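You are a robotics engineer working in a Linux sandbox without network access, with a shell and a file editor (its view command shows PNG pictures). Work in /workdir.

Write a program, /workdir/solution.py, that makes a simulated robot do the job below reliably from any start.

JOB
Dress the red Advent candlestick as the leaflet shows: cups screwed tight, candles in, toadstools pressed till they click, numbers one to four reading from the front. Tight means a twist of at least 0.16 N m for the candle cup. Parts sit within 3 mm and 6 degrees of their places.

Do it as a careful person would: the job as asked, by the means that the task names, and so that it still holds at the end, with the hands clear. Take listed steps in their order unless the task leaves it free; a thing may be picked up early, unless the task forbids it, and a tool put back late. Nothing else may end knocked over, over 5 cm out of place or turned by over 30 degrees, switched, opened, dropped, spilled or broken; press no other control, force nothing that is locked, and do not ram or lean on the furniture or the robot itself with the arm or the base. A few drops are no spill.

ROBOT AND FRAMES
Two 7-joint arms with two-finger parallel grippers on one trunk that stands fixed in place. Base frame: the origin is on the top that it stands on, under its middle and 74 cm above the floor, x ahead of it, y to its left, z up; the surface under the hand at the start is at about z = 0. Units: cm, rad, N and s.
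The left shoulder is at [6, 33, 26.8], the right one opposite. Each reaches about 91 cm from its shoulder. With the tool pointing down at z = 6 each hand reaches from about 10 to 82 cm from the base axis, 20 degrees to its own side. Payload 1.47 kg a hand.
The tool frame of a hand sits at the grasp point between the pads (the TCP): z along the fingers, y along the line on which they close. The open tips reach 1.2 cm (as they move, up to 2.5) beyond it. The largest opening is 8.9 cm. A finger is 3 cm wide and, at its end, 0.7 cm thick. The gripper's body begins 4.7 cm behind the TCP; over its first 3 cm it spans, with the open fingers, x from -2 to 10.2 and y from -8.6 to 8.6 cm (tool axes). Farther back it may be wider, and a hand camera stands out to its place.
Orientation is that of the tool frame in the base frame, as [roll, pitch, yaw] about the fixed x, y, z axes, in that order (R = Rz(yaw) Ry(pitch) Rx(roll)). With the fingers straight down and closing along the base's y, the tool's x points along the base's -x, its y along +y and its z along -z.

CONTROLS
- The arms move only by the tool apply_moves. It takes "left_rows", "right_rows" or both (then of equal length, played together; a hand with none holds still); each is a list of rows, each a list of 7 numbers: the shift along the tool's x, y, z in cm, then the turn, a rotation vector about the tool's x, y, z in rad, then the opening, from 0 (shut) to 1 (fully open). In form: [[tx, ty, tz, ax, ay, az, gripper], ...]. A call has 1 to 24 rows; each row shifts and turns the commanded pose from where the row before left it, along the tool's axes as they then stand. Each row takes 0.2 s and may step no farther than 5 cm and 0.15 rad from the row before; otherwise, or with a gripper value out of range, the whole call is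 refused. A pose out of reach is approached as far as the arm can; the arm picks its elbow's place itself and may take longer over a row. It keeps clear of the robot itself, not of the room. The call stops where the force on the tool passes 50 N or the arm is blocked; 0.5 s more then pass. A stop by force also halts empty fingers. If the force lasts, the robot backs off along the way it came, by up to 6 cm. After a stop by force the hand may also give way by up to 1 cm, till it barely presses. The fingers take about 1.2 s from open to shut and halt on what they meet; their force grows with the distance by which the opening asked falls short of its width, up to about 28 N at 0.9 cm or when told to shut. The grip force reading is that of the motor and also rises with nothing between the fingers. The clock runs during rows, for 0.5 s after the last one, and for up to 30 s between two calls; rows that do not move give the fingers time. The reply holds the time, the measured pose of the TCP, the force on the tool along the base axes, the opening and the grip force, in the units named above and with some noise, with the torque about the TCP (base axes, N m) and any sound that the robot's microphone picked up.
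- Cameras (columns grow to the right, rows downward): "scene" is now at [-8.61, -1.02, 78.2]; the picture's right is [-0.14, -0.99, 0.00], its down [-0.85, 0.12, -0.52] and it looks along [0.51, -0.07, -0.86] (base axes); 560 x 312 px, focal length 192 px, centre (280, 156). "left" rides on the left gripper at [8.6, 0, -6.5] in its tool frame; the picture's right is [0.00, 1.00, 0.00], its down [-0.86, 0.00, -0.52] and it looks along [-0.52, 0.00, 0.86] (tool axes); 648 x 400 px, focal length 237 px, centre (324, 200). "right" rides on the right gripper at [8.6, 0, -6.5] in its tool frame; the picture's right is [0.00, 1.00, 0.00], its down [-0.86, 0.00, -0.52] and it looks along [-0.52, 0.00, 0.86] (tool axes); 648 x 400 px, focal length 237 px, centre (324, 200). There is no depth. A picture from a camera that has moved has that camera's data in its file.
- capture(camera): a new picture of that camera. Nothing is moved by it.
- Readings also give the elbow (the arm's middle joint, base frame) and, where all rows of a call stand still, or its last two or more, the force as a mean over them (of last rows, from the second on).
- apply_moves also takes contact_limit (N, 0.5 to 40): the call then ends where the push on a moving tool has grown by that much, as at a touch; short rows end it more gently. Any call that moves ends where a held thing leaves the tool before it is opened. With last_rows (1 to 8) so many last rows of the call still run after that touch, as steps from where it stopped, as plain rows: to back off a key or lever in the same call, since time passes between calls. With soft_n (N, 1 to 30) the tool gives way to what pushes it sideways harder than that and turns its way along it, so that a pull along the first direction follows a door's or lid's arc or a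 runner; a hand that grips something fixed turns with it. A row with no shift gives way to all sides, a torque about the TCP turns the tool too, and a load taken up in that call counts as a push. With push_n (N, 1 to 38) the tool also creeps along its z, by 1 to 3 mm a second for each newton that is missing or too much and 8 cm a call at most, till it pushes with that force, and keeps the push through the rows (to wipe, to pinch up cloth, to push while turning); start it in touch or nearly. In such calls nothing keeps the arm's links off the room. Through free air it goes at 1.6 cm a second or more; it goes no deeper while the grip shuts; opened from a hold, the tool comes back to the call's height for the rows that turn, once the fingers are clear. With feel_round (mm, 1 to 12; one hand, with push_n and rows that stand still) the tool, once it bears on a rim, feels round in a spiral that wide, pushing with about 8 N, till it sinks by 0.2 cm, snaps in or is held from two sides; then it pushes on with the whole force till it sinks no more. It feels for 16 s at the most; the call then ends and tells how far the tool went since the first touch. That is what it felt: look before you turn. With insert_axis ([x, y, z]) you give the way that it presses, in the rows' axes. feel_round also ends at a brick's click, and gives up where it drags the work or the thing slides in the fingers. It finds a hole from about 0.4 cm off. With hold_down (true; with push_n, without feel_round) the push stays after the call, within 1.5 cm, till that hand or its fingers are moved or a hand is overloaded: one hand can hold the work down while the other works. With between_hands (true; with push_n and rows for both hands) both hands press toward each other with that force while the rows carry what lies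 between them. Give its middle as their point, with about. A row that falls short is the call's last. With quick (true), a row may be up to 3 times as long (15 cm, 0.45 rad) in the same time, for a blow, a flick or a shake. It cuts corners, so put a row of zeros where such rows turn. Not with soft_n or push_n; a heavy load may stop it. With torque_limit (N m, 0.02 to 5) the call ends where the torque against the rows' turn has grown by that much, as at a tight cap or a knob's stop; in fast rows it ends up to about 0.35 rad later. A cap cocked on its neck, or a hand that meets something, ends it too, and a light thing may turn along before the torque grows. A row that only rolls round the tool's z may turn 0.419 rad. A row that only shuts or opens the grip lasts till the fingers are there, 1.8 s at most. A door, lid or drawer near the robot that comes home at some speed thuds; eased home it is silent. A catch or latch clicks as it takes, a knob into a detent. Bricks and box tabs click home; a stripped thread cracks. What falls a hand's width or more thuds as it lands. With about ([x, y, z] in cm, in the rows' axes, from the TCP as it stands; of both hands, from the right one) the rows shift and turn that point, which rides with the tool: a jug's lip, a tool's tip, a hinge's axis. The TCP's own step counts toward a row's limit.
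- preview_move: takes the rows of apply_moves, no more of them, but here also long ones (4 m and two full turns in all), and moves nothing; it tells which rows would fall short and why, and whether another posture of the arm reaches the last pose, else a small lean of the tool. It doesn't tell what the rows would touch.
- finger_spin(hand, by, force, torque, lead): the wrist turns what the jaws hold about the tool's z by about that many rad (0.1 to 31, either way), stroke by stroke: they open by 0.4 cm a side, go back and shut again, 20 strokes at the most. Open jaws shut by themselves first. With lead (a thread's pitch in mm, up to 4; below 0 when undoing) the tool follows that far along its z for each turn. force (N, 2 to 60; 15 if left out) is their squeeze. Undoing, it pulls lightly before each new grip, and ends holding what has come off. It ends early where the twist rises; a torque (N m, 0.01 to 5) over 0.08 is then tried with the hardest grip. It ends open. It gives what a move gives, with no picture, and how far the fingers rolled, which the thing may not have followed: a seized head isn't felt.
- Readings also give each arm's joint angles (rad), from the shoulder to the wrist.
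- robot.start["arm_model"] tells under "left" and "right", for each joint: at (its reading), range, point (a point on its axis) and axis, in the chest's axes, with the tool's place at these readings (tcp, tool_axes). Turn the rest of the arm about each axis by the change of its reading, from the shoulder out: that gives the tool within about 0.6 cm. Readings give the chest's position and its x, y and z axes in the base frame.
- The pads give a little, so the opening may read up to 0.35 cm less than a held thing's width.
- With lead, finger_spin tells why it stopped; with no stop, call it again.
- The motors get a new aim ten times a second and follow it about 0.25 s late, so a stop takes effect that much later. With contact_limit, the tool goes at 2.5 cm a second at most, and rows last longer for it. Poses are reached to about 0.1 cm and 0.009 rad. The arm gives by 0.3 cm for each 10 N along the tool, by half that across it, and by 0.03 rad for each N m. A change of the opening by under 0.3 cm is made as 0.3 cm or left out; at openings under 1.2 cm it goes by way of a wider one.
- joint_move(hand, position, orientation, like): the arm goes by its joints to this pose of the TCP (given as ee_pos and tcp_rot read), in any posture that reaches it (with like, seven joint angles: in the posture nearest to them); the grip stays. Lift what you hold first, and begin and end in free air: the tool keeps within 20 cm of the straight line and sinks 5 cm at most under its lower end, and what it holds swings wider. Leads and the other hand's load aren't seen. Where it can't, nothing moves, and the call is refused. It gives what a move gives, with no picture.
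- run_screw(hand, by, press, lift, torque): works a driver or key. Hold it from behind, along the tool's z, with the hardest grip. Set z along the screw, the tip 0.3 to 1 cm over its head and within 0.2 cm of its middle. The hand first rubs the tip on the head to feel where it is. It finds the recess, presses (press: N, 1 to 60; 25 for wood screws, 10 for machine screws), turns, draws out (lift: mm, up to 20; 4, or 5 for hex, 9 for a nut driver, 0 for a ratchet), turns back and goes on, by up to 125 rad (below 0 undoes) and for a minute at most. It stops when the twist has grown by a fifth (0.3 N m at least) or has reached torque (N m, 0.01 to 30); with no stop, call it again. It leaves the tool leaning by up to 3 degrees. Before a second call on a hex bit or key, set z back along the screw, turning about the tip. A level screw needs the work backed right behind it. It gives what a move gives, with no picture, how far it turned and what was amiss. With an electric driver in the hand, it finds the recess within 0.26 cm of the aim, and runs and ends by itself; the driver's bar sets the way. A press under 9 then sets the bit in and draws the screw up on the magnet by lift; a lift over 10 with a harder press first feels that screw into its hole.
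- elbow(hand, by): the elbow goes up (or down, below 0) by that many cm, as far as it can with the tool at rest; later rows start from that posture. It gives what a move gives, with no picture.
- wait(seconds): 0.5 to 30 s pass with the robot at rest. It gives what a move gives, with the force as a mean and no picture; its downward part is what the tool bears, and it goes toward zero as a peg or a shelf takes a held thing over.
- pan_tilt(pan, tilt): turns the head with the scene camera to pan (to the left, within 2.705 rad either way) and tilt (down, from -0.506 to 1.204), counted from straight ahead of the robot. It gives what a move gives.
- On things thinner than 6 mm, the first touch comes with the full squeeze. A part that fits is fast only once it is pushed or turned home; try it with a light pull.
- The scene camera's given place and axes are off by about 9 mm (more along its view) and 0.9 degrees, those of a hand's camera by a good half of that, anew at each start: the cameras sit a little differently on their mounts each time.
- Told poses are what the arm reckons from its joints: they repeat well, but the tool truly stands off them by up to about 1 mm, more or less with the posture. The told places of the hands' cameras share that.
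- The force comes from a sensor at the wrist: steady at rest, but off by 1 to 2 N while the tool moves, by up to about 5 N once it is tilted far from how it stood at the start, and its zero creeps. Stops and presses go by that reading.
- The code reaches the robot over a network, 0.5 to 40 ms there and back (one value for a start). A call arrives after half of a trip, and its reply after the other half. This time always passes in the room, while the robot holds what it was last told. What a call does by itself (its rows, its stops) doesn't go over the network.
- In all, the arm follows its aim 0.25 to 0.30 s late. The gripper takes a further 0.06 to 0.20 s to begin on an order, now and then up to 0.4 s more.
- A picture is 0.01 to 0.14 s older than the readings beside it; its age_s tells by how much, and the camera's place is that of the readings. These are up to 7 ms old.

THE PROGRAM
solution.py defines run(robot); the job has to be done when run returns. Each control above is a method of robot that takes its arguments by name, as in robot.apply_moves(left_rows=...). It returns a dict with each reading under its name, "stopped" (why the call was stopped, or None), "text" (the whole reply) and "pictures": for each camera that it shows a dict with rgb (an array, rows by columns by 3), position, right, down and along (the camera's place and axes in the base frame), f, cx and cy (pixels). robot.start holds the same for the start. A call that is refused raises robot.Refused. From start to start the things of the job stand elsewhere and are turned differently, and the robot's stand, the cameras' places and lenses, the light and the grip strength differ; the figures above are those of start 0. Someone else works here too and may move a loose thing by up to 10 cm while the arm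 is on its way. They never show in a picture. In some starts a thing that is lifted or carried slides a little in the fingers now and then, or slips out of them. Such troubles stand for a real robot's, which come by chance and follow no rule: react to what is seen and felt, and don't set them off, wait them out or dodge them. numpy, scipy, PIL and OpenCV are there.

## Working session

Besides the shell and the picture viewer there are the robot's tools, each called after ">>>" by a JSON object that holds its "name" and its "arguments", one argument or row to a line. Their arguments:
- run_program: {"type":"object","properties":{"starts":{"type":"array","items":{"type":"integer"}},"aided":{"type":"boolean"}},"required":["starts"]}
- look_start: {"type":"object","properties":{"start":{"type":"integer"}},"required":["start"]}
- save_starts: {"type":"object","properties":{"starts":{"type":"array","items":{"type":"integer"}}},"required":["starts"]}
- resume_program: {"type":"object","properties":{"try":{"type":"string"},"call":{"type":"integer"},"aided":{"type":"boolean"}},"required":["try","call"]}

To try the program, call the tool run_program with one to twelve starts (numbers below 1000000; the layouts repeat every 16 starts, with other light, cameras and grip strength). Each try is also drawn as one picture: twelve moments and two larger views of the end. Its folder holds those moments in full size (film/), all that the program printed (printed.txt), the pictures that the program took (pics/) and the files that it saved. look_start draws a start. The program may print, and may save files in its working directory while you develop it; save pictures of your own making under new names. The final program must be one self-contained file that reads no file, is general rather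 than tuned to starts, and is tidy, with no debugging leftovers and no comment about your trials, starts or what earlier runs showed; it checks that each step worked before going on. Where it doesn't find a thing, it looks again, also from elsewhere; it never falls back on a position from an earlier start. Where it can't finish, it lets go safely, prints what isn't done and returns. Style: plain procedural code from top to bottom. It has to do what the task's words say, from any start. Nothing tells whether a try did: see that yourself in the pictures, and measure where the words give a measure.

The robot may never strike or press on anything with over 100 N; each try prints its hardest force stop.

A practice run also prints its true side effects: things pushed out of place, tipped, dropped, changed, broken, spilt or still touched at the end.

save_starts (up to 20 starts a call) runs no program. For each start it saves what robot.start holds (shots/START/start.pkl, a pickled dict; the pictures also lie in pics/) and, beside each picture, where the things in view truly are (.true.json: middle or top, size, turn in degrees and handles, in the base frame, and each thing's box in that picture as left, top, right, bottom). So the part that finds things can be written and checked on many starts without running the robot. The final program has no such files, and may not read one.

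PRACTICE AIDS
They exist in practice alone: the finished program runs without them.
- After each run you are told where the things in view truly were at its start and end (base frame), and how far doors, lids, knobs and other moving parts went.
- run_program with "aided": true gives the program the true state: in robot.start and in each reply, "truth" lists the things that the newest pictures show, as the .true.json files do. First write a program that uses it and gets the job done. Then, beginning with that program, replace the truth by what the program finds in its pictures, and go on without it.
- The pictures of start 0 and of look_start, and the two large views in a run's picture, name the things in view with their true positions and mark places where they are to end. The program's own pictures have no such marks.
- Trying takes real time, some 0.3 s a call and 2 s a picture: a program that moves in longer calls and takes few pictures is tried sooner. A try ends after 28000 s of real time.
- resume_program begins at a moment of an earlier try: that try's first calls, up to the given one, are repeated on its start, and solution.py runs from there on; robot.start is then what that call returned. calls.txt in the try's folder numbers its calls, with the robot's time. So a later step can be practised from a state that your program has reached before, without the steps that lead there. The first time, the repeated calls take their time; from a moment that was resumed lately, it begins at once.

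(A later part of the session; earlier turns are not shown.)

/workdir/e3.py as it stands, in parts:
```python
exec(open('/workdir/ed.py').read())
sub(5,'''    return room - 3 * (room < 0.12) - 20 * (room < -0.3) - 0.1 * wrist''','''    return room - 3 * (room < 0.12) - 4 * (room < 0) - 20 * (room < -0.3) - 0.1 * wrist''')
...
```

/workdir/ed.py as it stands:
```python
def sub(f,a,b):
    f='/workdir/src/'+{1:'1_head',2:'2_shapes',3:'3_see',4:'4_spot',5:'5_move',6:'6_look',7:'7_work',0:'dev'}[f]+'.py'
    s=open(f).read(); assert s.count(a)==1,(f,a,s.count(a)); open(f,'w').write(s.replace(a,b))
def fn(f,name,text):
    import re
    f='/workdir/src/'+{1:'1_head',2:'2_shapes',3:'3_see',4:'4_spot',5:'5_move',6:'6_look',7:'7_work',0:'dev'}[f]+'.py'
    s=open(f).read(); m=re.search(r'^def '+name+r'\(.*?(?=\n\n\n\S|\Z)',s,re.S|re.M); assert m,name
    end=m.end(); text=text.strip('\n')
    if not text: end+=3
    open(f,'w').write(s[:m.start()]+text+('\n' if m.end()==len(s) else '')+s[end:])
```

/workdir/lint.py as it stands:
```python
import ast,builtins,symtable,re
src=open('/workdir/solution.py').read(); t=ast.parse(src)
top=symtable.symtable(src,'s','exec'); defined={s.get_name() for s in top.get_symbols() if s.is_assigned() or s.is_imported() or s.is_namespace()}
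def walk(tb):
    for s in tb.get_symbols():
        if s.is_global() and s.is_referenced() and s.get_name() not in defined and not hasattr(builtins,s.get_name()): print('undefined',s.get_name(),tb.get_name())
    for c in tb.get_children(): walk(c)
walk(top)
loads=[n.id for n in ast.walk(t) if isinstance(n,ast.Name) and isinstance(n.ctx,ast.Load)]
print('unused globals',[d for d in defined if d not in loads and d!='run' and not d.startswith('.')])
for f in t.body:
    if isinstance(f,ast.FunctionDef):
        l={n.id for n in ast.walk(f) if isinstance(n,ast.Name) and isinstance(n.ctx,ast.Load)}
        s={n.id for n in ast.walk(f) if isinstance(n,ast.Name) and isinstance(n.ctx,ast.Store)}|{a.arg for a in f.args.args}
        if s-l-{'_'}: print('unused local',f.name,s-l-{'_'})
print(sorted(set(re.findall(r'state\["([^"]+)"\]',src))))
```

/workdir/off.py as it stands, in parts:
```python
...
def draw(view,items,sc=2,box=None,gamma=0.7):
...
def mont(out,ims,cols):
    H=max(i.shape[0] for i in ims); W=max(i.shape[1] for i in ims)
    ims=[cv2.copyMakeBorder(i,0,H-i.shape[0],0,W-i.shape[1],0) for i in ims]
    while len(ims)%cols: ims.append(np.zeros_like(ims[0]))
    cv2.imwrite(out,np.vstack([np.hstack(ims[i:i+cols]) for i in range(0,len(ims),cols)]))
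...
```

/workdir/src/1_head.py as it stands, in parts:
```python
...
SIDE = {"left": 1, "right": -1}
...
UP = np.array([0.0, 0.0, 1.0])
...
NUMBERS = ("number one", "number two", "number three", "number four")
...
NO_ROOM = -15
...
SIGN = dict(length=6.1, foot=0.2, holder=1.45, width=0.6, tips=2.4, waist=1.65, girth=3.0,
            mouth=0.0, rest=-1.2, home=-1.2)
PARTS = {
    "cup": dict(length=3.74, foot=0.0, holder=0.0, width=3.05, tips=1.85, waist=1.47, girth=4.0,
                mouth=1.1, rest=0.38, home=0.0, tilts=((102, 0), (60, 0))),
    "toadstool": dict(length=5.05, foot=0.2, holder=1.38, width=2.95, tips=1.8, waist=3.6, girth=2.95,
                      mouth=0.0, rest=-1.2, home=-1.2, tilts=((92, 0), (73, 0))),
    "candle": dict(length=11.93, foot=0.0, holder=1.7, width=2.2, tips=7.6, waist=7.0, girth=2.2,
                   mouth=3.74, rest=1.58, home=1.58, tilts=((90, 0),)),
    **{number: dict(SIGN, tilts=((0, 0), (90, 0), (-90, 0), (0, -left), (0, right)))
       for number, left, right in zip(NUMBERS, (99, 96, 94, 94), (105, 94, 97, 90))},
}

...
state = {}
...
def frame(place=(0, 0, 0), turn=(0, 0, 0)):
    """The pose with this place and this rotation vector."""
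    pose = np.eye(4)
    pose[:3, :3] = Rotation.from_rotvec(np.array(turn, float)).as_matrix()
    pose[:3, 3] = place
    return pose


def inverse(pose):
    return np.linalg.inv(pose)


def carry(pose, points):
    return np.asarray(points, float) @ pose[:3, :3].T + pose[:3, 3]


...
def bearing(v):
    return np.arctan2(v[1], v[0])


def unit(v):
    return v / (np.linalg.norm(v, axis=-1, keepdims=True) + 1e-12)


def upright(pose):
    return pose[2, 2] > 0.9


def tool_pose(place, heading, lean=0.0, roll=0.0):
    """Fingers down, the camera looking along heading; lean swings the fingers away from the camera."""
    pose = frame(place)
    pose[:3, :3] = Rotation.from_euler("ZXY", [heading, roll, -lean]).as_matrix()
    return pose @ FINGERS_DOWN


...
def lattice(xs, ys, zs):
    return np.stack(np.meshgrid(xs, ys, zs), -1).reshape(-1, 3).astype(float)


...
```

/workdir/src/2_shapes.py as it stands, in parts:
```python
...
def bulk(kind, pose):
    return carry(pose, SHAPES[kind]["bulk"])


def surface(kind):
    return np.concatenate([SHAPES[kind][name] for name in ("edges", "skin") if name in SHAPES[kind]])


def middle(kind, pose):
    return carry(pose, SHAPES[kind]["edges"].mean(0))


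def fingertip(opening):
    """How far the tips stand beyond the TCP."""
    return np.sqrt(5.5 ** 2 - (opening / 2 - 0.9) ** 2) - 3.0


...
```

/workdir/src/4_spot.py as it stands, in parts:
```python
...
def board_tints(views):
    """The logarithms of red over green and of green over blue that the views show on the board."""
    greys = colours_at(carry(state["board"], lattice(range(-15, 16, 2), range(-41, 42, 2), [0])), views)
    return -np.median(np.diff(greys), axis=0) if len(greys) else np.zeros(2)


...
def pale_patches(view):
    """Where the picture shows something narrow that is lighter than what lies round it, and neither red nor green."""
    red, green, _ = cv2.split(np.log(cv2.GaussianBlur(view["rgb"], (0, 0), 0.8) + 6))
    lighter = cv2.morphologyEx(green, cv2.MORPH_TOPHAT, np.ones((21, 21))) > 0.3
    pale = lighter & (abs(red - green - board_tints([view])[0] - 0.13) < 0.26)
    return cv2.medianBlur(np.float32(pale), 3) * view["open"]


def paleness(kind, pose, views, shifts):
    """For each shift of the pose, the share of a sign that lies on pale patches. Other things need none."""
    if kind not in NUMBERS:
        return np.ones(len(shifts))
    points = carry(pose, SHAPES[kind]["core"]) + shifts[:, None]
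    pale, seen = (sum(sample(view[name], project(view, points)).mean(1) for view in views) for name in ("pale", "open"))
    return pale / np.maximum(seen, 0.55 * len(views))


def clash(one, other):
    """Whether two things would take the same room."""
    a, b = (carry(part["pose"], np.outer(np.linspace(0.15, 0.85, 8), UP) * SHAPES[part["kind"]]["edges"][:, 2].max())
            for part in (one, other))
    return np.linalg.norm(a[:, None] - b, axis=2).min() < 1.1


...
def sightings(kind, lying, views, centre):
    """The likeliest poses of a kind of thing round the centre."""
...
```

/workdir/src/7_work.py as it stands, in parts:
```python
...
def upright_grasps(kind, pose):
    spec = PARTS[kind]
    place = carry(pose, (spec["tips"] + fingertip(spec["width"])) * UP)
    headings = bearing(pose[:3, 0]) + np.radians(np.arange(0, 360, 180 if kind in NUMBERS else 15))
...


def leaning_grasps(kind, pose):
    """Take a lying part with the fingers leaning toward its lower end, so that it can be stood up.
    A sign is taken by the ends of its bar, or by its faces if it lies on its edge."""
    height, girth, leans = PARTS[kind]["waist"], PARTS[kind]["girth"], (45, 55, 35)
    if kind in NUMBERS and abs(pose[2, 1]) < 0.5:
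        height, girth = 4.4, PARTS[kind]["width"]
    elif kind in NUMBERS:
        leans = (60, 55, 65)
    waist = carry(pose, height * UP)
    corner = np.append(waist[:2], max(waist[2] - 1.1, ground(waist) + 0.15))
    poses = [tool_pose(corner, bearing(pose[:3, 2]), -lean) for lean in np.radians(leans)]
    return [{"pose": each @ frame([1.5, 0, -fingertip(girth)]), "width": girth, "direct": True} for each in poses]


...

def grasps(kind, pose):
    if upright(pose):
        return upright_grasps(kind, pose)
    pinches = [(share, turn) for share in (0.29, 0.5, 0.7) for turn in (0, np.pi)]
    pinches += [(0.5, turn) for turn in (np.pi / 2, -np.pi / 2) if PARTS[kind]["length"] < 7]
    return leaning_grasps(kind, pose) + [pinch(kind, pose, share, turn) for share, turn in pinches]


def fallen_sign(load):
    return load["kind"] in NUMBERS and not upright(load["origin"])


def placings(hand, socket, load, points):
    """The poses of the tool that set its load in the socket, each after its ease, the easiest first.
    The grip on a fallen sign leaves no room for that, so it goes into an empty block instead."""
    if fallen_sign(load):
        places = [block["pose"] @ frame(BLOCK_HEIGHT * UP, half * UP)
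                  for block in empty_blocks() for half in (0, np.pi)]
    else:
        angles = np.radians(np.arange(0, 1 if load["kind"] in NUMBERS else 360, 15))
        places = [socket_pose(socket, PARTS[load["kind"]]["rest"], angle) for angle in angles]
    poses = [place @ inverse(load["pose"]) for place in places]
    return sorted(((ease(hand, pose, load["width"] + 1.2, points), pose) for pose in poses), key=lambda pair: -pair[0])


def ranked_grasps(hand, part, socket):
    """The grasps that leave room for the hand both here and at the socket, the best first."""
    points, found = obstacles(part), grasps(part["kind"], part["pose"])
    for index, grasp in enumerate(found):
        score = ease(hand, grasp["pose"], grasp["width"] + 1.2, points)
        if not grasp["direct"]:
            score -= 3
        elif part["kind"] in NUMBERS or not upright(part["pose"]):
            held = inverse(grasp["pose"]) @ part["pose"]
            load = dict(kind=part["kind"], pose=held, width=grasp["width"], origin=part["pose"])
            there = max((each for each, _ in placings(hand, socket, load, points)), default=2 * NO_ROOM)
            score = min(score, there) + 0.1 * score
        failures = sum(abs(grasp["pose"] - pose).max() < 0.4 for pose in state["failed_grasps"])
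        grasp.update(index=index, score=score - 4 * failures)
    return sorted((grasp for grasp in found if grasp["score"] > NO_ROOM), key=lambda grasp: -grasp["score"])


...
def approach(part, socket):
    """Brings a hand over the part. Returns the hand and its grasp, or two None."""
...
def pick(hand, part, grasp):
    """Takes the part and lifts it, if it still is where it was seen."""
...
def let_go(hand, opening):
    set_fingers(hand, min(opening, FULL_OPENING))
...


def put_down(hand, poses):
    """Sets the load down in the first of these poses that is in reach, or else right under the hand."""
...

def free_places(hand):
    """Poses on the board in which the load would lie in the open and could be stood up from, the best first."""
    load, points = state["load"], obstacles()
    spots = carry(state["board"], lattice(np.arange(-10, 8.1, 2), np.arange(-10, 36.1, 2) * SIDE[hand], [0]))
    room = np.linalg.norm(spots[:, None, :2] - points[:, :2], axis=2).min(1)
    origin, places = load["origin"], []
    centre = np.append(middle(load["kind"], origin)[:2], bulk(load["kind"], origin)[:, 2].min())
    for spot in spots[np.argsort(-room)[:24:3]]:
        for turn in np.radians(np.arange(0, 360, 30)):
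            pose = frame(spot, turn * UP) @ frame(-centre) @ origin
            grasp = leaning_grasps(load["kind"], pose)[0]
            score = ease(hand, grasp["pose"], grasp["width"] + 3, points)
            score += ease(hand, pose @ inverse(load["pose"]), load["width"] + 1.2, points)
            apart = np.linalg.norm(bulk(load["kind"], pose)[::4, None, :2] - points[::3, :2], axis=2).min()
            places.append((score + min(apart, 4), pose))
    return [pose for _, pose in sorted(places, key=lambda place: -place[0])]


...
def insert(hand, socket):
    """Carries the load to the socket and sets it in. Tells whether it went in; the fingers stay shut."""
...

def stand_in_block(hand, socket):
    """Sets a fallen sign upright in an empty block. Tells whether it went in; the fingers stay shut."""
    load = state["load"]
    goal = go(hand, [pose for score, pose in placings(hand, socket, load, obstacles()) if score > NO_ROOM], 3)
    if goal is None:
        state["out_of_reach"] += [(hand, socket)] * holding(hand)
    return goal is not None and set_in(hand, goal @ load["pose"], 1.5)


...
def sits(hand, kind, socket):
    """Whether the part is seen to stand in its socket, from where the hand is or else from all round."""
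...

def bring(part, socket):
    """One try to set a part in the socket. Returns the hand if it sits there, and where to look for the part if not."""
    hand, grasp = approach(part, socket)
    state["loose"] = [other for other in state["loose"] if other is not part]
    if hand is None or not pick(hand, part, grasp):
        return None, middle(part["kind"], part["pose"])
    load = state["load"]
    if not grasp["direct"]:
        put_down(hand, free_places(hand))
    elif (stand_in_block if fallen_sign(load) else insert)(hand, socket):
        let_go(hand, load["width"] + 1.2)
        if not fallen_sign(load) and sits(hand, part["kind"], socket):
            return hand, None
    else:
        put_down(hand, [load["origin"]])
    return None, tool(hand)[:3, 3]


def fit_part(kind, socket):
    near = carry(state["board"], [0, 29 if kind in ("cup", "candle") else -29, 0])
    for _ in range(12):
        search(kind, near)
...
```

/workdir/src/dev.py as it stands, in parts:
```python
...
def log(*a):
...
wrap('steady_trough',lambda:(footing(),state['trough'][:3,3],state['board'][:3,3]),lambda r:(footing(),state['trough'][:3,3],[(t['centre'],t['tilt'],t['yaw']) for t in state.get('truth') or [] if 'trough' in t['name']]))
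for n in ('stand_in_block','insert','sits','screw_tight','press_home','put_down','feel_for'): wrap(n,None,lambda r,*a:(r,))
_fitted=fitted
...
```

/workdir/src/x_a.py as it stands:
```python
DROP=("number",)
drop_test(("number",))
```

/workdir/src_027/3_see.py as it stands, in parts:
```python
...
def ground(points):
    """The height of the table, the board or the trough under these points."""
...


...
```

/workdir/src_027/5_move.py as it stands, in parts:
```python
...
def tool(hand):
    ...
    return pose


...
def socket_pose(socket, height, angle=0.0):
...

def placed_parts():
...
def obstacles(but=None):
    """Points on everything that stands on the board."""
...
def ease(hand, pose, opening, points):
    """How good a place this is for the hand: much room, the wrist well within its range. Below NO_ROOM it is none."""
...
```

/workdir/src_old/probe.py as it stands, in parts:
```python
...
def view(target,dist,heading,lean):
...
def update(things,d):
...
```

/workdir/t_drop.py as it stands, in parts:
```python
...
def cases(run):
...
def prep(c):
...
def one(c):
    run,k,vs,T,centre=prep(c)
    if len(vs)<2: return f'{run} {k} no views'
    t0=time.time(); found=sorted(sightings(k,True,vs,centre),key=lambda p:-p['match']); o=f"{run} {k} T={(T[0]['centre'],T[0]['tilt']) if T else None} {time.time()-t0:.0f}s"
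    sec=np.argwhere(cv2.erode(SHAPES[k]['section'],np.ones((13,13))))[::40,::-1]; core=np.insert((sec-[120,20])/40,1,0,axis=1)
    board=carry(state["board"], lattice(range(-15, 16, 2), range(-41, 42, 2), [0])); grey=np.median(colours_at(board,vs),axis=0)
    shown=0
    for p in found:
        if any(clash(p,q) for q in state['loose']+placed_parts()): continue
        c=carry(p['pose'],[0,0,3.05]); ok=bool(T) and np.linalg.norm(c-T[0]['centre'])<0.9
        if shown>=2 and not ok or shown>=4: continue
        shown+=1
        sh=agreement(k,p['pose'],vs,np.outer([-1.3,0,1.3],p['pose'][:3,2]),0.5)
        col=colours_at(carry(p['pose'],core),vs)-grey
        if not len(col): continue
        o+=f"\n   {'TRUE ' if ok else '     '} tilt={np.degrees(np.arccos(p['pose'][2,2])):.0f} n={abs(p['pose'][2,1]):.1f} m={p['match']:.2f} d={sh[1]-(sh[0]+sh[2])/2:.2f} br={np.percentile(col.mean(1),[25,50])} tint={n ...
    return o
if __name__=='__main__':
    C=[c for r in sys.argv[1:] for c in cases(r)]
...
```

```bash
cd /workdir && ./dl.sh 029_start0 029_start6 029_start7 029_start10 029_start3 029_start13 | cut -c1-420
```

```text
== 029_start0
number one: r0(1.12) t0 DROP#94 inser-#94 put_d found0.63 NOAPPROACH miss found0.63 NOAPPROACH miss found0.63 NOAPPROACH found0.63 NOAPPROACH miss found0.63 NOAPPROACH found0.63 NOAPPROACH miss found0.63 NOAPPROACH miss found0.63 NOAPPROACH found0.63 NOAPPROACH miss found0.63 NOAPPROACH miss found0.63 NOAPPROACH FAILED 
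number two: r0(1.12) t0 DROP#434 inser-#434 put_d found0.63 r0(1.12) t0 feel_+ sits+ 
number three: r1(1.12) t0 DROP#504 inser-#504 put_d found0.63 r1(1.13) t0 sits+ 
number four: r1(1.13) t0 DROP#560 inser-#560 put_d found0.63 r1(1.14) t0 sits+
== 029_start6
number one: r0(1.16) t0 DROP#97 inser-#97 put_d miss*5 found0.48 NOAPPROACH miss*5 found0.48 NOAPPROACH miss*5 found0.48 NOAPPROACH miss*14 FAILED 
number two: r0(1.19) t0 DROP#728 inser-#728 put_d miss*4 found0.39 l3(-10.21) t95 pick-#842 miss*11 found0.39 l7(-10.23) t95 pick-#1088 miss*4 found0.42 l5(-10.24) t95 pick-#1196 miss*4 found0.43 l9(-10.38) t95 pick-#1294 miss*4 found0.41 l9(-10.38) t95 pick-#1392 miss*14 FAILED 
number three: r0(1.17) t0 DROP#1675 inser-#1675 put_d miss*14 FAILED 
number four: r0(1.16) t0 DROP#1947 inser-#1947 put_d found0.48 r0(1.16) t0 feel_+ sits+
== 029_start7
number one: r0(1.11) t0 DROP#92 inser-#92 put_d found r0(1.11) t0 sits+ 
number two: r0(1.09) t0 DROP#152 inser-#152 put_d miss*14 FAILED 
number three: r1(1.12) t0 DROP#443 inser-#443 put_d miss*14 FAILED 
number four: r1(1.09) t0 DROP#733 inser-#733 put_d found r1(0.26) t0 sits+
== 029_start10
number one: r0(1.16) t0 DROP#94 inser-#94 put_d found NOAPPROACH miss*14 FAILED 
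number two: r0(1.21) t0 DROP#415 inser-#415 put_d found0.43 l7(-1.8) t90 put_d found0.50 l3(-1.8) t90 put_d found0.51 l3(-1.8) t90 put_d found0.51 l3(-1.8) t90 put_d found0.51 l3(-1.8) t90 put_d found0.52 l3(-1.8) t90 put_d found0.51 l3(-1.81) t90 put_d found0.51 l3(-1.81) t90 put_d found0.51 l3(-1.81) t90 put_d found0.52 l3(-1.81) t90 pick-#777 found0.49 l3(-1.8) t90 put_d FAILED 
number three: r0(1.16) t0 DROP#833 inser-#833 put_d found0.52 r1(-1.26) t90 pick-#864 found0.51 r6(-1.87) t90 put_d found0.52 r0(0.95) t90 stand+ found r0(1.17) t0 sits+ 
number four: r0(1.19) t0 DROP#993 inser-#993 put_d found0.57 r9(-1.84) t90 put_d found0.57 r2(1.06) t90 feel_+ stand+ found r0(1.16) t0 feel_+ sits+
== 029_start3
number one: r0(1.13) t0 DROP#93 inser-#93 put_d found0.63 r3(-10.37) t99 put_d found0.53 l10(-1.8) t99 put_d found0.51 l1(1.29) t99 stand-#206 put_d found0.52 r1(1.12) t99 stand+ found r0(1.13) t0 sits+ 
number two: r0(1.17) t0 DROP#314 inser-#314 put_d found r0(1.21) t0 feel_+ sits+ 
number three: r0(1.12) t0 DROP#382 inser-#382 put_d right hand): the arm was blocked (arm near the robot's body) found NOAPPROACH miss*7 found l0(-1.76) t7 feel_-#693 feel_-#802 feel_+ sits+ 
number four: r0(1.16) t0 DROP#918 inser-#918 put_d miss*6 found r1(0.93) t0 pick-#1058 miss*6 found r1(0.92) t0 pick-#1196 miss*6 found r1(0.94) t0 pick-#1348 miss*6 found r0(0.89) t0 pick-#1500 miss*6 found r1(0.94) t0 pick-#1638 miss*13 found r1(-3.09) t0 pick-#1910 miss*13 found r1(-3.09) t0 pick-#2182 miss*14 FAILED
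== 029_start13
number one: r1(1.12) t0 DROP#102 inser-#102 put_d found0.52 r1(-8.08) t1 feel_+ sits+ 
number two: r1(1.07) t0 DROP#178 inser-#178 put_d miss*3 found0.41 r1(-8.03) t95 pick-#266 miss*3 found0.43 r2(-8.11) t95 pick-#349 miss*5 found0.52 NOAPPROACH miss*5 found0.52 NOAPPROACH miss*5 found0.52 NOAPPROACH miss*5 found0.52 NOAPPROACH miss*5 found0.52 NOAPPROACH miss*5 found0.52 NOAPPROACH miss*5 found0.52 NOAPPROACH miss*3 found0.41 r1(-4.08) t95 pick-#1310 miss*3 found0.45 r0(-8.12) t95 pick-#1396 FAILED 
number three: r1(1.11) t0 DROP#1415 inser-#1415 put_d found0.51 r1(-1.72) t90 feel_+ stand+ found0.52 r1(1.18) t0 feel_+ sits+ 
number four: r1(1.09) t0 DROP#1554 inser-#1554 put_d miss found0.43 r0(-0.03) t122 feel_-#1689 stand-#1689 put_d miss found0.37 r8(-1.87) t122 put_d miss*3 found0.49 r1(-8.16) t95 pick-#1840 miss*5 found0.52 NOAPPROACH miss*3 found0.52 r2(-8.13) t95 pick-#2052 found0.35 r10(-12.82) t95 pick-#2073 miss*3 found0.50 r10(-8.75) t95 pick-#2149 miss*3 found0.49 r9(-10.18) t95 pick-#2223 miss*5 found0.52 NOAPPROACH miss*5 f
```

```bash
cd /workdir && cat > t_d7.py <<'E'
exec(open('/workdir/t_drop.py').read().split("def one(c)")[0])
want=[('029_start6','one'),('029_start6','two'),('029_start6','three'),('029_start7','two'),('029_start7','three'),('029_start10','one'),('029_start3','three'),('029_start3','four'),('029_start13','two'),('029_start13','four')]
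ims=[]
for run,n in want:
    c=[c for c in cases(run) if c[1].endswith(n)][0]
    run,k,vs,T,centre=prep(c)
    print(run,k,len(vs),T and (T[0]['centre'],T[0]['tilt'],T[0]['yaw']),'drop at',c[3])
    for v in (vs*4)[:4]: ims.append(draw(v,[],2,(np.array(T[0]['centre']) if T else centre,100)))
mont('/workdir/v/a.png',ims,8)
E
python t_d7.py
```

```text
029_start6 number one 4 ([28.4, -4.3, 3.8], 22, -74.0) drop at [25.73  8.18 16.46]
029_start6 number two 4 ([24.7, 7.2, 2.3], 95, 106.0) drop at [26.99  8.79 13.51]
029_start6 number three 4 ([26.6, -5.0, 3.2], 49, -81.0) drop at [29.43  0.79 13.5 ]
029_start7 number two 4 ([26.5, -4.5, 3.1], 48, -40.0) drop at [26.83 -1.22 13.49]
029_start7 number three 4 ([33.8, -7.5, 3.0], 53, -48.0) drop at [34.79 -3.98 13.57]
029_start10 number one 4 ([35.4, -0.8, 3.2], 46, -99.0) drop at [38.86 11.49 16.55]
029_start3 number three 4 ([21.9, -34.9, 4.0], 7, -88.0) drop at [ 20.85 -26.92  13.59]
029_start3 number four 4 ([16.3, -24.9, 0.3], 90, -171.0) drop at [ 20.68 -20.18  11.35]
029_start13 number two 4 ([21.6, -5.0, 2.3], 95, 149.0) drop at [25.78 -3.95 13.56]
029_start13 number four 4 ([31.6, -6.6, 2.3], 122, 90.0) drop at [32.85 -7.46 13.54]
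```

View /workdir/v/a.png

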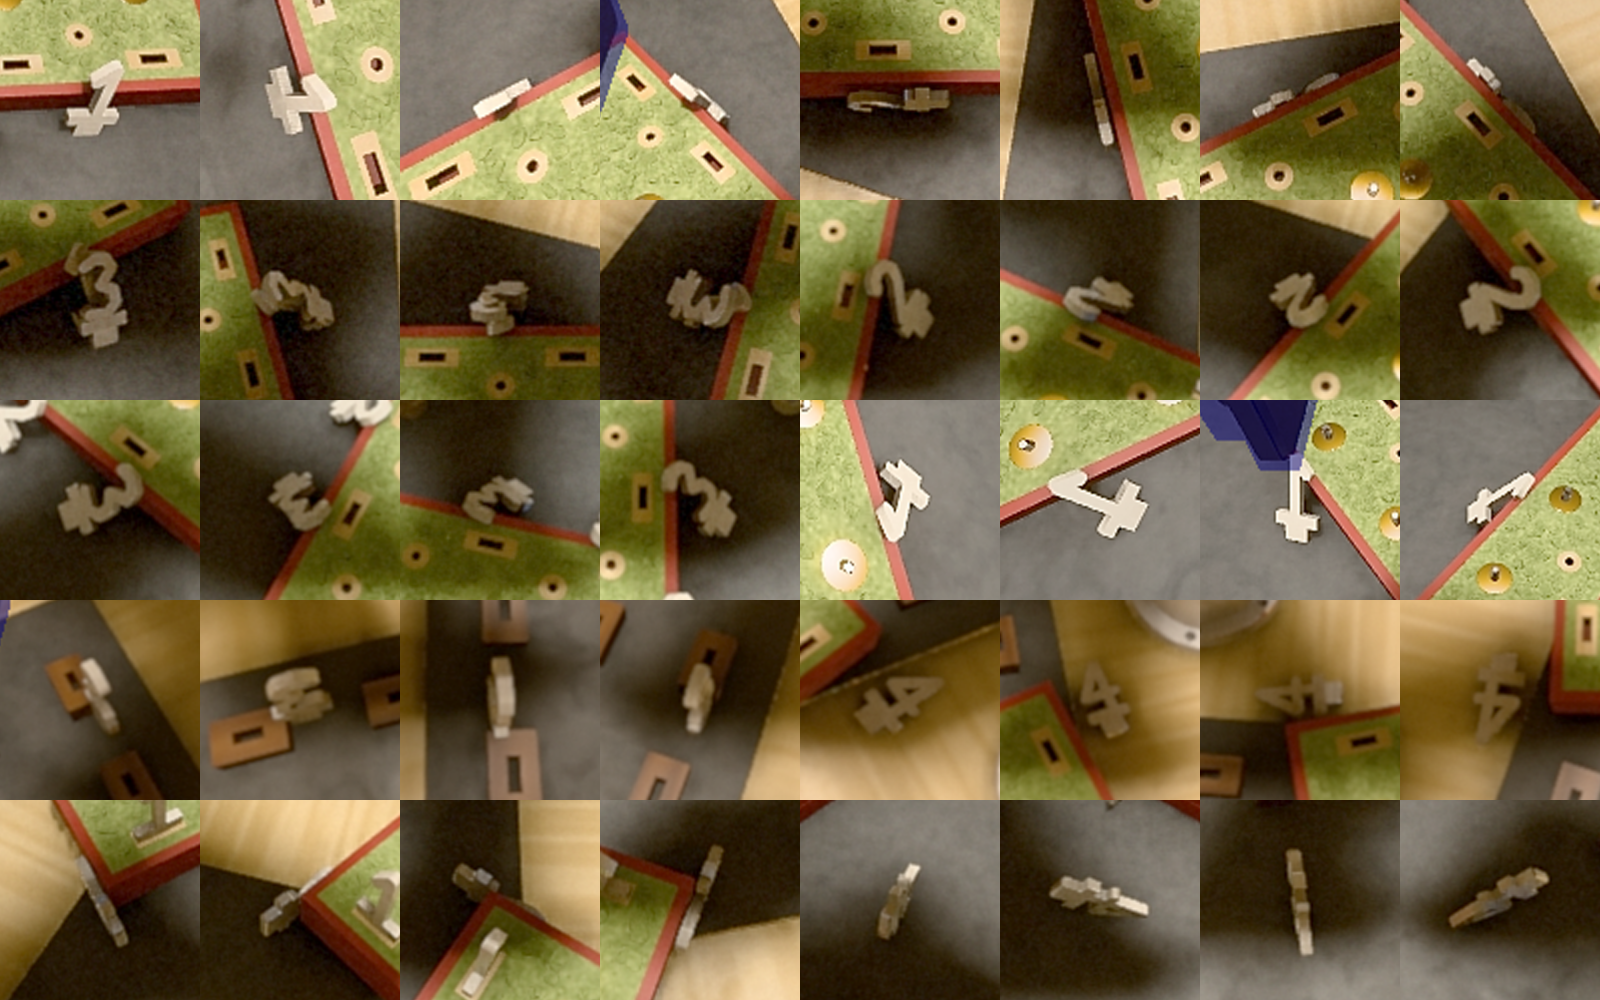

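```bash
cd /workdir && python - <<'E'
exec(open('/workdir/ed.py').read())
sub(1,'''    **{number: dict(SIGN, tilts=((0, 0), (90, 0), (-90, 0), (0, -left), (0, right)))
       for number, left, right in zip(NUMBERS, (99, 96, 94, 94), (105, 94, 97, 90))},
''','''    **{number: dict(SIGN, tilts=[(lean, 0) for lean in range(-90, 91, 18)] + [(0, edge) for edge in edges])
       for number, edges in zip(NUMBERS, ((-99, 105), (-96, 94), (-94, 97), (-122, -94, 90)))},
''')
sub(1,"return pose[2, 2] > 0.9\n","return pose[2, 2] > 0.975\n")
sub(4,'''    red, green, _ = cv2.split(np.log(cv2.GaussianBlur(view["rgb"], (0, 0), 0.8) + 6))
    lighter = cv2.morphologyEx(green, cv2.MORPH_TOPHAT, np.ones((21, 21))) > 0.3
    pale = lighter & (abs(red - green - board_tints([view])[0] - 0.13) < 0.26)
''','''    light = np.log(cv2.GaussianBlur(view["rgb"], (0, 0), 0.8) + 6)
    lighter = cv2.morphologyEx(light, cv2.MORPH_TOPHAT, np.ones((21, 21)))[..., 1:].max(2) > 0.3
    pale = lighter & (abs(light[..., 0] - light[..., 1] - board_tints([view])[0] - 0.13) < 0.26)
''')
fn(7,'leaning_grasps','''
def on_edge(kind, pose):
    return kind in NUMBERS and abs(pose[2, 0]) > 0.6


def leaning_grasps(kind, pose):
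    """Take a lying part with the fingers leaning toward its lower end, so that it can be stood up.
    A sign is taken by the ends of its bar, or by its faces if it lies on its edge."""
    height, girth, depth, leans = PARTS[kind]["waist"], PARTS[kind]["girth"], 1.1, np.radians([45, 55, 35])
    if kind in NUMBERS:
        height, girth, depth = (4.4, PARTS[kind]["width"], depth) if on_edge(kind, pose) else (height, girth, 0.5)
        leans = np.arccos(pose[2, 2]) - np.radians([30, 35, 25])
    waist = carry(pose, height * UP)
    corner = np.append(waist[:2], max(waist[2] - depth, ground(waist) + 0.15))
    poses = [tool_pose(corner, bearing(pose[:3, 2]), -lean) @ frame([1.5 if lean > 0.6 else 1, 0, -fingertip(girth)])
             for lean in leans]
    return [{"pose": each, "width": girth, "direct": True} for each in poses]
''')
fn(7,'pinch','''
def pinch(kind, pose, share, turn, aside=0.0):
    """Takes a lying part from straight above at a share of its length, only to lay it somewhere else."""
    place = carry(pose, share * PARTS[kind]["length"] * UP)
    grasp = tool_pose(np.append(place[:2], max(place[2] - 0.7, ground(place) + 0.15)), bearing(pose[:3, 2]) + turn)
    x, y, z = carry(inverse(grasp) @ pose, surface(kind)).T
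    between = np.append(y[(abs(x - aside) < 1.5) & (z < 0.2)], 0)
    near, far = between.min(), between.max()
    grasp = grasp @ frame([aside, (near + far) / 2, -fingertip(min(far - near, 8))])
    return {"pose": grasp, "width": far - near, "direct": False}
''')
fn(7,'grasps','''
def grasps(kind, pose):
    if upright(pose):
        return upright_grasps(kind, pose)
    pinches = [(share, turn) for share in (0.29, 0.5, 0.7) for turn in (0, np.pi)]
    if PARTS[kind]["length"] < 7:
        asides = (0, -1, 1) if on_edge(kind, pose) else (0,)
        pinches += [(0.5, turn, aside) for aside in asides for turn in (np.pi / 2, -np.pi / 2)]
    return leaning_grasps(kind, pose) + [pinch(kind, pose, *each) for each in pinches]
''')
fn(7,'fallen_sign','''
def fallen_sign(kind, pose):
    """The grip on such a sign leaves no room to set it in its slot, so it is stood on the board first."""
    return kind in NUMBERS and not upright(pose)
''')
fn(7,'placings','''
def placings(hand, socket, load, points):
    """The poses of the tool that set its load in the socket, each after its ease, the easiest first."""
    angles = np.radians(np.arange(0, 1 if load["kind"] in NUMBERS else 360, 15))
    poses = [socket_pose(socket, PARTS[load["kind"]]["rest"], angle) @ inverse(load["pose"]) for angle in angles]
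    return sorted(((ease(hand, pose, load["width"] + 1.2, points), pose) for pose in poses), key=lambda pair: -pair[0])
''')
fn(7,'ranked_grasps','''
def ranked_grasps(hand, part, socket):
    """The grasps that leave room for the hand both here and at the socket, the best first."""
    kind, points, found = part["kind"], obstacles(part), grasps(part["kind"], part["pose"])
    for index, grasp in enumerate(found):
        score = ease(hand, grasp["pose"], grasp["width"] + 1.2, points)
        if not grasp["direct"]:
            score -= 3
        elif (kind in NUMBERS) == upright(part["pose"]):
            load = dict(kind=kind, pose=inverse(grasp["pose"]) @ part["pose"], width=grasp["width"])
            score = min(score, placings(hand, socket, load, points)[0][0]) + 0.1 * score
        failures = sum(abs(grasp["pose"] - pose).max() < 0.4 for pose in state["failed_grasps"])
        grasp.update(index=index, score=score - 4 * failures)
    return sorted((grasp for grasp in found if grasp["score"] > NO_ROOM), key=lambda grasp: -grasp["score"])
''')
fn(7,'free_places','''
def free_places(hand, attitude):
    """Poses on the board in which the load rests in the open in this attitude and is easy to take, the best first."""
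    load, points, places = state["load"], obstacles(), []
    spots = carry(state["board"], lattice(np.arange(-10, 8.1, 2), np.arange(-10, 36.1, 2) * SIDE[hand], [0]))
    room = np.linalg.norm(spots[:, None, :2] - points[:, :2], axis=2).min(1)
    centre = np.append(middle(load["kind"], attitude)[:2], bulk(load["kind"], attitude)[:, 2].min())
    for spot in spots[np.argsort(-room)[:24:3]]:
        for turn in np.radians(np.arange(0, 360, 30)):
            pose = frame(spot, turn * UP) @ frame(-centre) @ attitude
            grasp = (upright_grasps if upright(pose) else leaning_grasps)(load["kind"], pose)[0]
            score = ease(hand, grasp["pose"], grasp["width"] + 3, points)
            score += ease(hand, pose @ inverse(load["pose"]), load["width"] + 1.2, points)
            apart = np.linalg.norm(bulk(load["kind"], pose)[::4, None, :2] - points[::3, :2], axis=2).min()
            places.append((score + min(apart, 4), pose))
    return [pose for _, pose in sorted(places, key=lambda place: -place[0])]
''')
fn(7,'stand_in_block','')
fn(7,'bring','''
def bring(part, socket):
    """One try to set a part in the socket. Returns the hand if it sits there, and where to look for the part if not."""
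    hand, grasp = approach(part, socket)
    state["loose"] = [other for other in state["loose"] if other is not part]
    if hand is None or not pick(hand, part, grasp):
        return None, middle(part["kind"], part["pose"])
    kind, origin, width = (state["load"][name] for name in ("kind", "origin", "width"))
    if not grasp["direct"]:
        tipped = frame(turn=0.4 * unit(origin[:3, 2] * [1, 1, 0]) * on_edge(kind, origin))
        put_down(hand, free_places(hand, tipped @ origin))
    elif fallen_sign(kind, origin):
        put_down(hand, free_places(hand, np.eye(4)))
    elif insert(hand, socket):
        let_go(hand, width + 1.2)
        if sits(hand, kind, socket):
            return hand, None
    else:
        put_down(hand, [origin])
    return None, tool(hand)[:3, 3]
''')
sub(0,"'stand_in_block',","")
E
cat > t_d6.py <<'E'
exec(open('/workdir/t_drop.py').read().split("def one(c)")[0])
def one(c):
    run,k,vs,T,centre=prep(c)
    if len(vs)<2: return f'{run} {k} no views'
    t0=time.time(); found=sightings(k,True,vs,centre); o=f"{run[2:].replace('start','')} {k[7:]} T{T[0]['tilt'] if T else None} {time.time()-t0:.0f}s n={len(found)}:"
    for i,p in enumerate(found): p['rank']=i
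    found.sort(key=lambda p:-p['match']); shown=0
    for p in found:
        if any(clash(p,q) for q in state['loose']+placed_parts()): continue
        c=carry(p['pose'],[0,0,3.05]); near=bool(T) and np.linalg.norm(c-T[0]['centre'])<0.9
        tilt=np.degrees(np.arccos(min(1,p['pose'][2,2])))
        ok=near and np.linalg.norm(c-T[0]['centre'])<0.35 and abs(tilt-T[0]['tilt'])<6
        if shown>=2: break
        shown+=1
        o+=f"  {'OK' if ok else 'near' if near else 'x'}#{p['rank']} t{tilt:.0f} {p['match']:.2f}"
        if shown==1: best=p
    return o
if __name__=='__main__':
    C=[c for r in sys.argv[1:] for c in cases(r)]
    with Pool(2) as P: print('\n'.join(P.map(one,C)))
E
time python t_d6.py 028_start0 028_start10 028_start6 028_start7 027_start37 027_start97 029_start6 029_start7 029_start10 029_start3 029_start13
```

```text
8_0 one T0 5s n=6:  OK#0 t0 0.43  OK#2 t0 0.26
8_0 two T0 7s n=11:  OK#0 t0 0.48  OK#4 t1 0.36
8_0 three T1 8s n=14:  OK#2 t0 0.42  x#4 t0 0.35
8_0 four T89 9s n=10:  OK#0 t88 0.50  x#5 t87 0.34
8_10 one T0 5s n=5:  OK#0 t0 0.51  OK#1 t0 0.34
8_10 two T102 10s n=6:  OK#1 t100 0.44  x#2 t38 0.28
8_10 three T95 8s n=12:  OK#3 t96 0.45  x#1 t38 0.39
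8_10 four T82 9s n=8:  OK#0 t83 0.56  x#6 t38 0.35
8_6 one T99 8s n=16:  OK#0 t99 0.63  OK#1 t101 0.52
8_6 two T95 6s n=14:  OK#3 t96 0.50  x#0 t96 0.44
8_6 three T0 7s n=8:  OK#1 t0 0.40  x#4 t94 0.36
8_6 four T0 9s n=8:  x#0 t36 0.55  x#1 t36 0.49
8_7 one T0 7s n=8:  OK#0 t0 0.58  OK#3 t0 0.35
8_7 two T95 7s n=13:  OK#2 t97 0.47  x#7 t38 0.40
8_7 three T90 7s n=9:  OK#7 t89 0.48  x#3 t36 0.40
8_7 four T90 9s n=5:  OK#0 t89 0.54  x#1 t119 0.41
7_37 three T90 11s n=8:  OK#0 t90 0.44  x#5 t18 0.22
7_97 two T95 8s n=11:  OK#0 t94 0.51  OK#1 t95 0.40
9_6 one T22 11s n=5:  OK#0 t22 0.60  OK#2 t22 0.46
9_6 two T95 11s n=4:  x#2 t21 0.43  x#3 t22 0.33
9_6 three T49 6s n=4:  near#0 t54 0.24  near#3 t36 0.16
9_6 four T0 10s n=6:  OK#0 t0 0.46  x#1 t122 0.44
9_7 one T0 7s n=7:  OK#0 t0 0.47  OK#5 t0 0.27
9_7 two T48 7s n=3:  near#1 t56 0.38
9_7 three T53 7s n=4:  OK#0 t53 0.49  x#3 t48 0.28
9_7 four T0 7s n=6:  OK#0 t0 0.49  OK#1 t0 0.27
9_10 one T46 11s n=4:  OK#1 t46 0.59  x#2 t0 0.36
9_10 two T90 11s n=10:  OK#1 t90 0.43  x#7 t95 0.31
9_10 three T90 8s n=10:  OK#1 t90 0.52  x#2 t38 0.38
9_10 four T90 11s n=7:  OK#0 t91 0.56  x#1 t34 0.33
9_3 one T99 9s n=11:  OK#0 t99 0.63  OK#3 t97 0.53
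9_3 two T0 9s n=10:  OK#0 t0 0.47  OK#1 t0 0.35
9_3 three T7 5s n=4:  near#0 t1 0.38  near#1 t1 0.32
9_3 four T90 8s n=5:  OK#0 t90 0.49  x#1 t36 0.28
9_13 one T1 7s n=8:  OK#0 t0 0.45  x#7 t35 0.29
9_13 two T95 5s n=5:  OK#3 t91 0.41
9_13 three T90 7s n=4:  OK#0 t89 0.51  x#2 t94 0.39
9_13 four T122 6s n=5:  OK#0 t121 0.44  x#4 t50 0.41
real	2m40.183s
user	5m4.644s
sys	0m0.878s
```

```bash
cd /workdir && cat > t_d8.py <<'E'
exec(open('/workdir/t_drop.py').read().split("def one(c)")[0])
want=[('028_start6','four'),('028_start7','two'),('028_start10','three'),('029_start6','four'),('029_start13','four'),('029_start7','two')]
def one(w):
    run,n=w
    c=[c for c in cases(run) if c[1].endswith(n)][0]
    run,k,vs,T,centre=prep(c)
    found=[p for p in sorted(sightings(k,True,vs,centre),key=lambda p:-p['match']) if not any(clash(p,q) for q in state['loose']+placed_parts())]
    p=[p for p in found if np.linalg.norm(carry(p['pose'],[0,0,3.05])-T[0]['centre'])>0.9 or run=='029_start7'][0]
    print(run,n,p['match'],p['pose'][:3,3],np.linalg.norm(bulk(k,p['pose'])[:,None]-obstacles(),axis=2).min(),paleness(k,p['pose'],p['views'],np.zeros((1,3))))
    return [draw(v,[(k,p['pose'])],3,(middle(k,p['pose']),66)) for v in vs]
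with Pool(2) as P: R=P.map(one,want)
mont('/workdir/v/a.png',[i for r in R for i in r],8)
E
python t_d8.py
```

```text
028_start7 two 0.4046065921619076 [  8.51 -28.65  -0.07] 11.133607664779356 [0.97]
028_start10 three 0.3904082974060377 [  9.21 -29.15  -0.21] 10.643609272633814 [0.93]
029_start13 four 0.4105307128759477 [23.37 16.14  3.73] 0.45736023411416393 [0.85]
028_start6 four 0.5499691504713999 [44.02 15.1   0.86] 7.890562233249027 [0.88]
029_start6 four 0.435184333095722 [25.45  4.89  3.87] 0.8125460650812727 [0.84]
029_start7 two 0.3802342129184199 [24.87 -6.34  1.16] 0.3267096456707706 [0.99]
```

View /workdir/v/a.png

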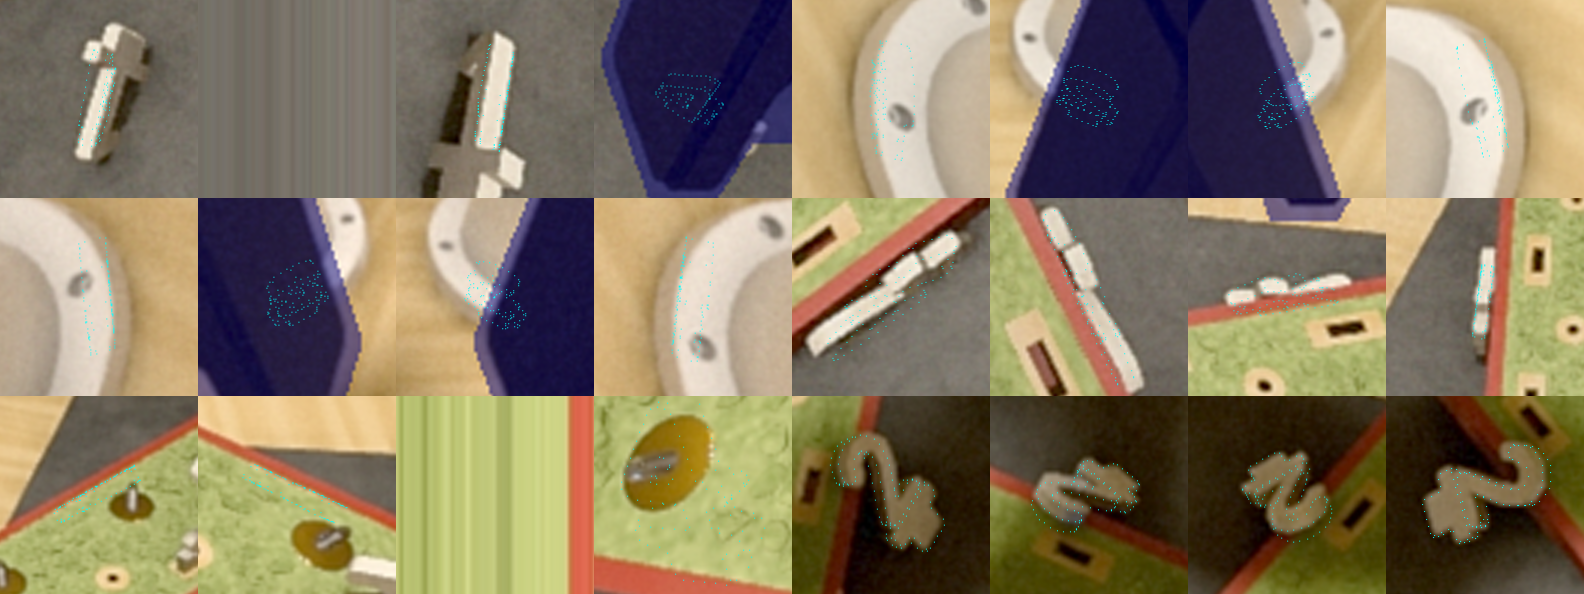

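```bash
cd /workdir && python - <<'E'
exec(open('/workdir/ed.py').read())
sub(4,"    return pale / np.maximum(seen, 0.55 * len(views))\n","    return pale / np.maximum(seen, 0.85 * len(views))\n")
E
python t_d6.py 028_start6 028_start7 027_start37 029_start6 029_start3 029_start13 | cut -c1-70; ./mk.sh src/dev.py src/x_drop.py src/x_a.py; python lint.py; awk 'length>120' src/[1-7]_*.py
```

```text
8_6 one T99 7s n=16:  OK#0 t99 0.63  OK#1 t101 0.52
8_6 two T95 6s n=13:  OK#3 t96 0.50  x#0 t96 0.44
8_6 three T0 7s n=9:  OK#1 t0 0.40  x#4 t38 0.37
8_6 four T0 9s n=3:  OK#0 t0 0.40  x#1 t0 0.18
8_7 one T0 7s n=6:  OK#0 t0 0.58  OK#2 t0 0.35
8_7 two T95 6s n=12:  OK#2 t97 0.47  OK#5 t96 0.38
8_7 three T90 6s n=4:  OK#2 t89 0.48  x#3 t94 0.38
8_7 four T90 8s n=3:  OK#0 t89 0.54  x#1 t119 0.41
7_37 three T90 11s n=7:  OK#0 t90 0.44  x#5 t18 0.22
9_6 one T22 9s n=5:  OK#0 t22 0.60  OK#1 t22 0.46
9_6 two T95 10s n=2:  x#0 t21 0.43  x#1 t22 0.33
9_6 three T49 7s n=4:  near#0 t54 0.24  near#3 t36 0.16
9_6 four T0 10s n=6:  OK#0 t0 0.46  x#1 t122 0.44
9_3 one T99 9s n=12:  OK#1 t99 0.63  OK#4 t97 0.53
9_3 two T0 8s n=4:  OK#0 t0 0.47  OK#1 t0 0.35
9_3 three T7 5s n=4:  near#0 t1 0.38  near#1 t1 0.32
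9_3 four T90 7s n=5:  OK#0 t90 0.49  x#1 t36 0.28
9_13 one T1 6s n=5:  OK#0 t0 0.45  x#2 t37 0.28
9_13 two T95 4s n=5:  OK#3 t91 0.41
9_13 three T90 6s n=4:  OK#0 t89 0.51  x#2 t94 0.39
9_13 four T122 5s n=3:  OK#0 t121 0.44  x#2 t122 0.31
1508 solution.py
unused globals ['sys', 'time']
unused local drop_test {'inspect', 'screw_tight', 'steady_trough', 'r', '_pp', 'ALL'}
['aim', 'board', 'clicked', 'failed_grasps', 'holders', 'load', 'loose', 'mount', 'opening', 'out_of_reach', 'parked', 'placed', 'reading', 'refuted', 'robot', 'trough']
```

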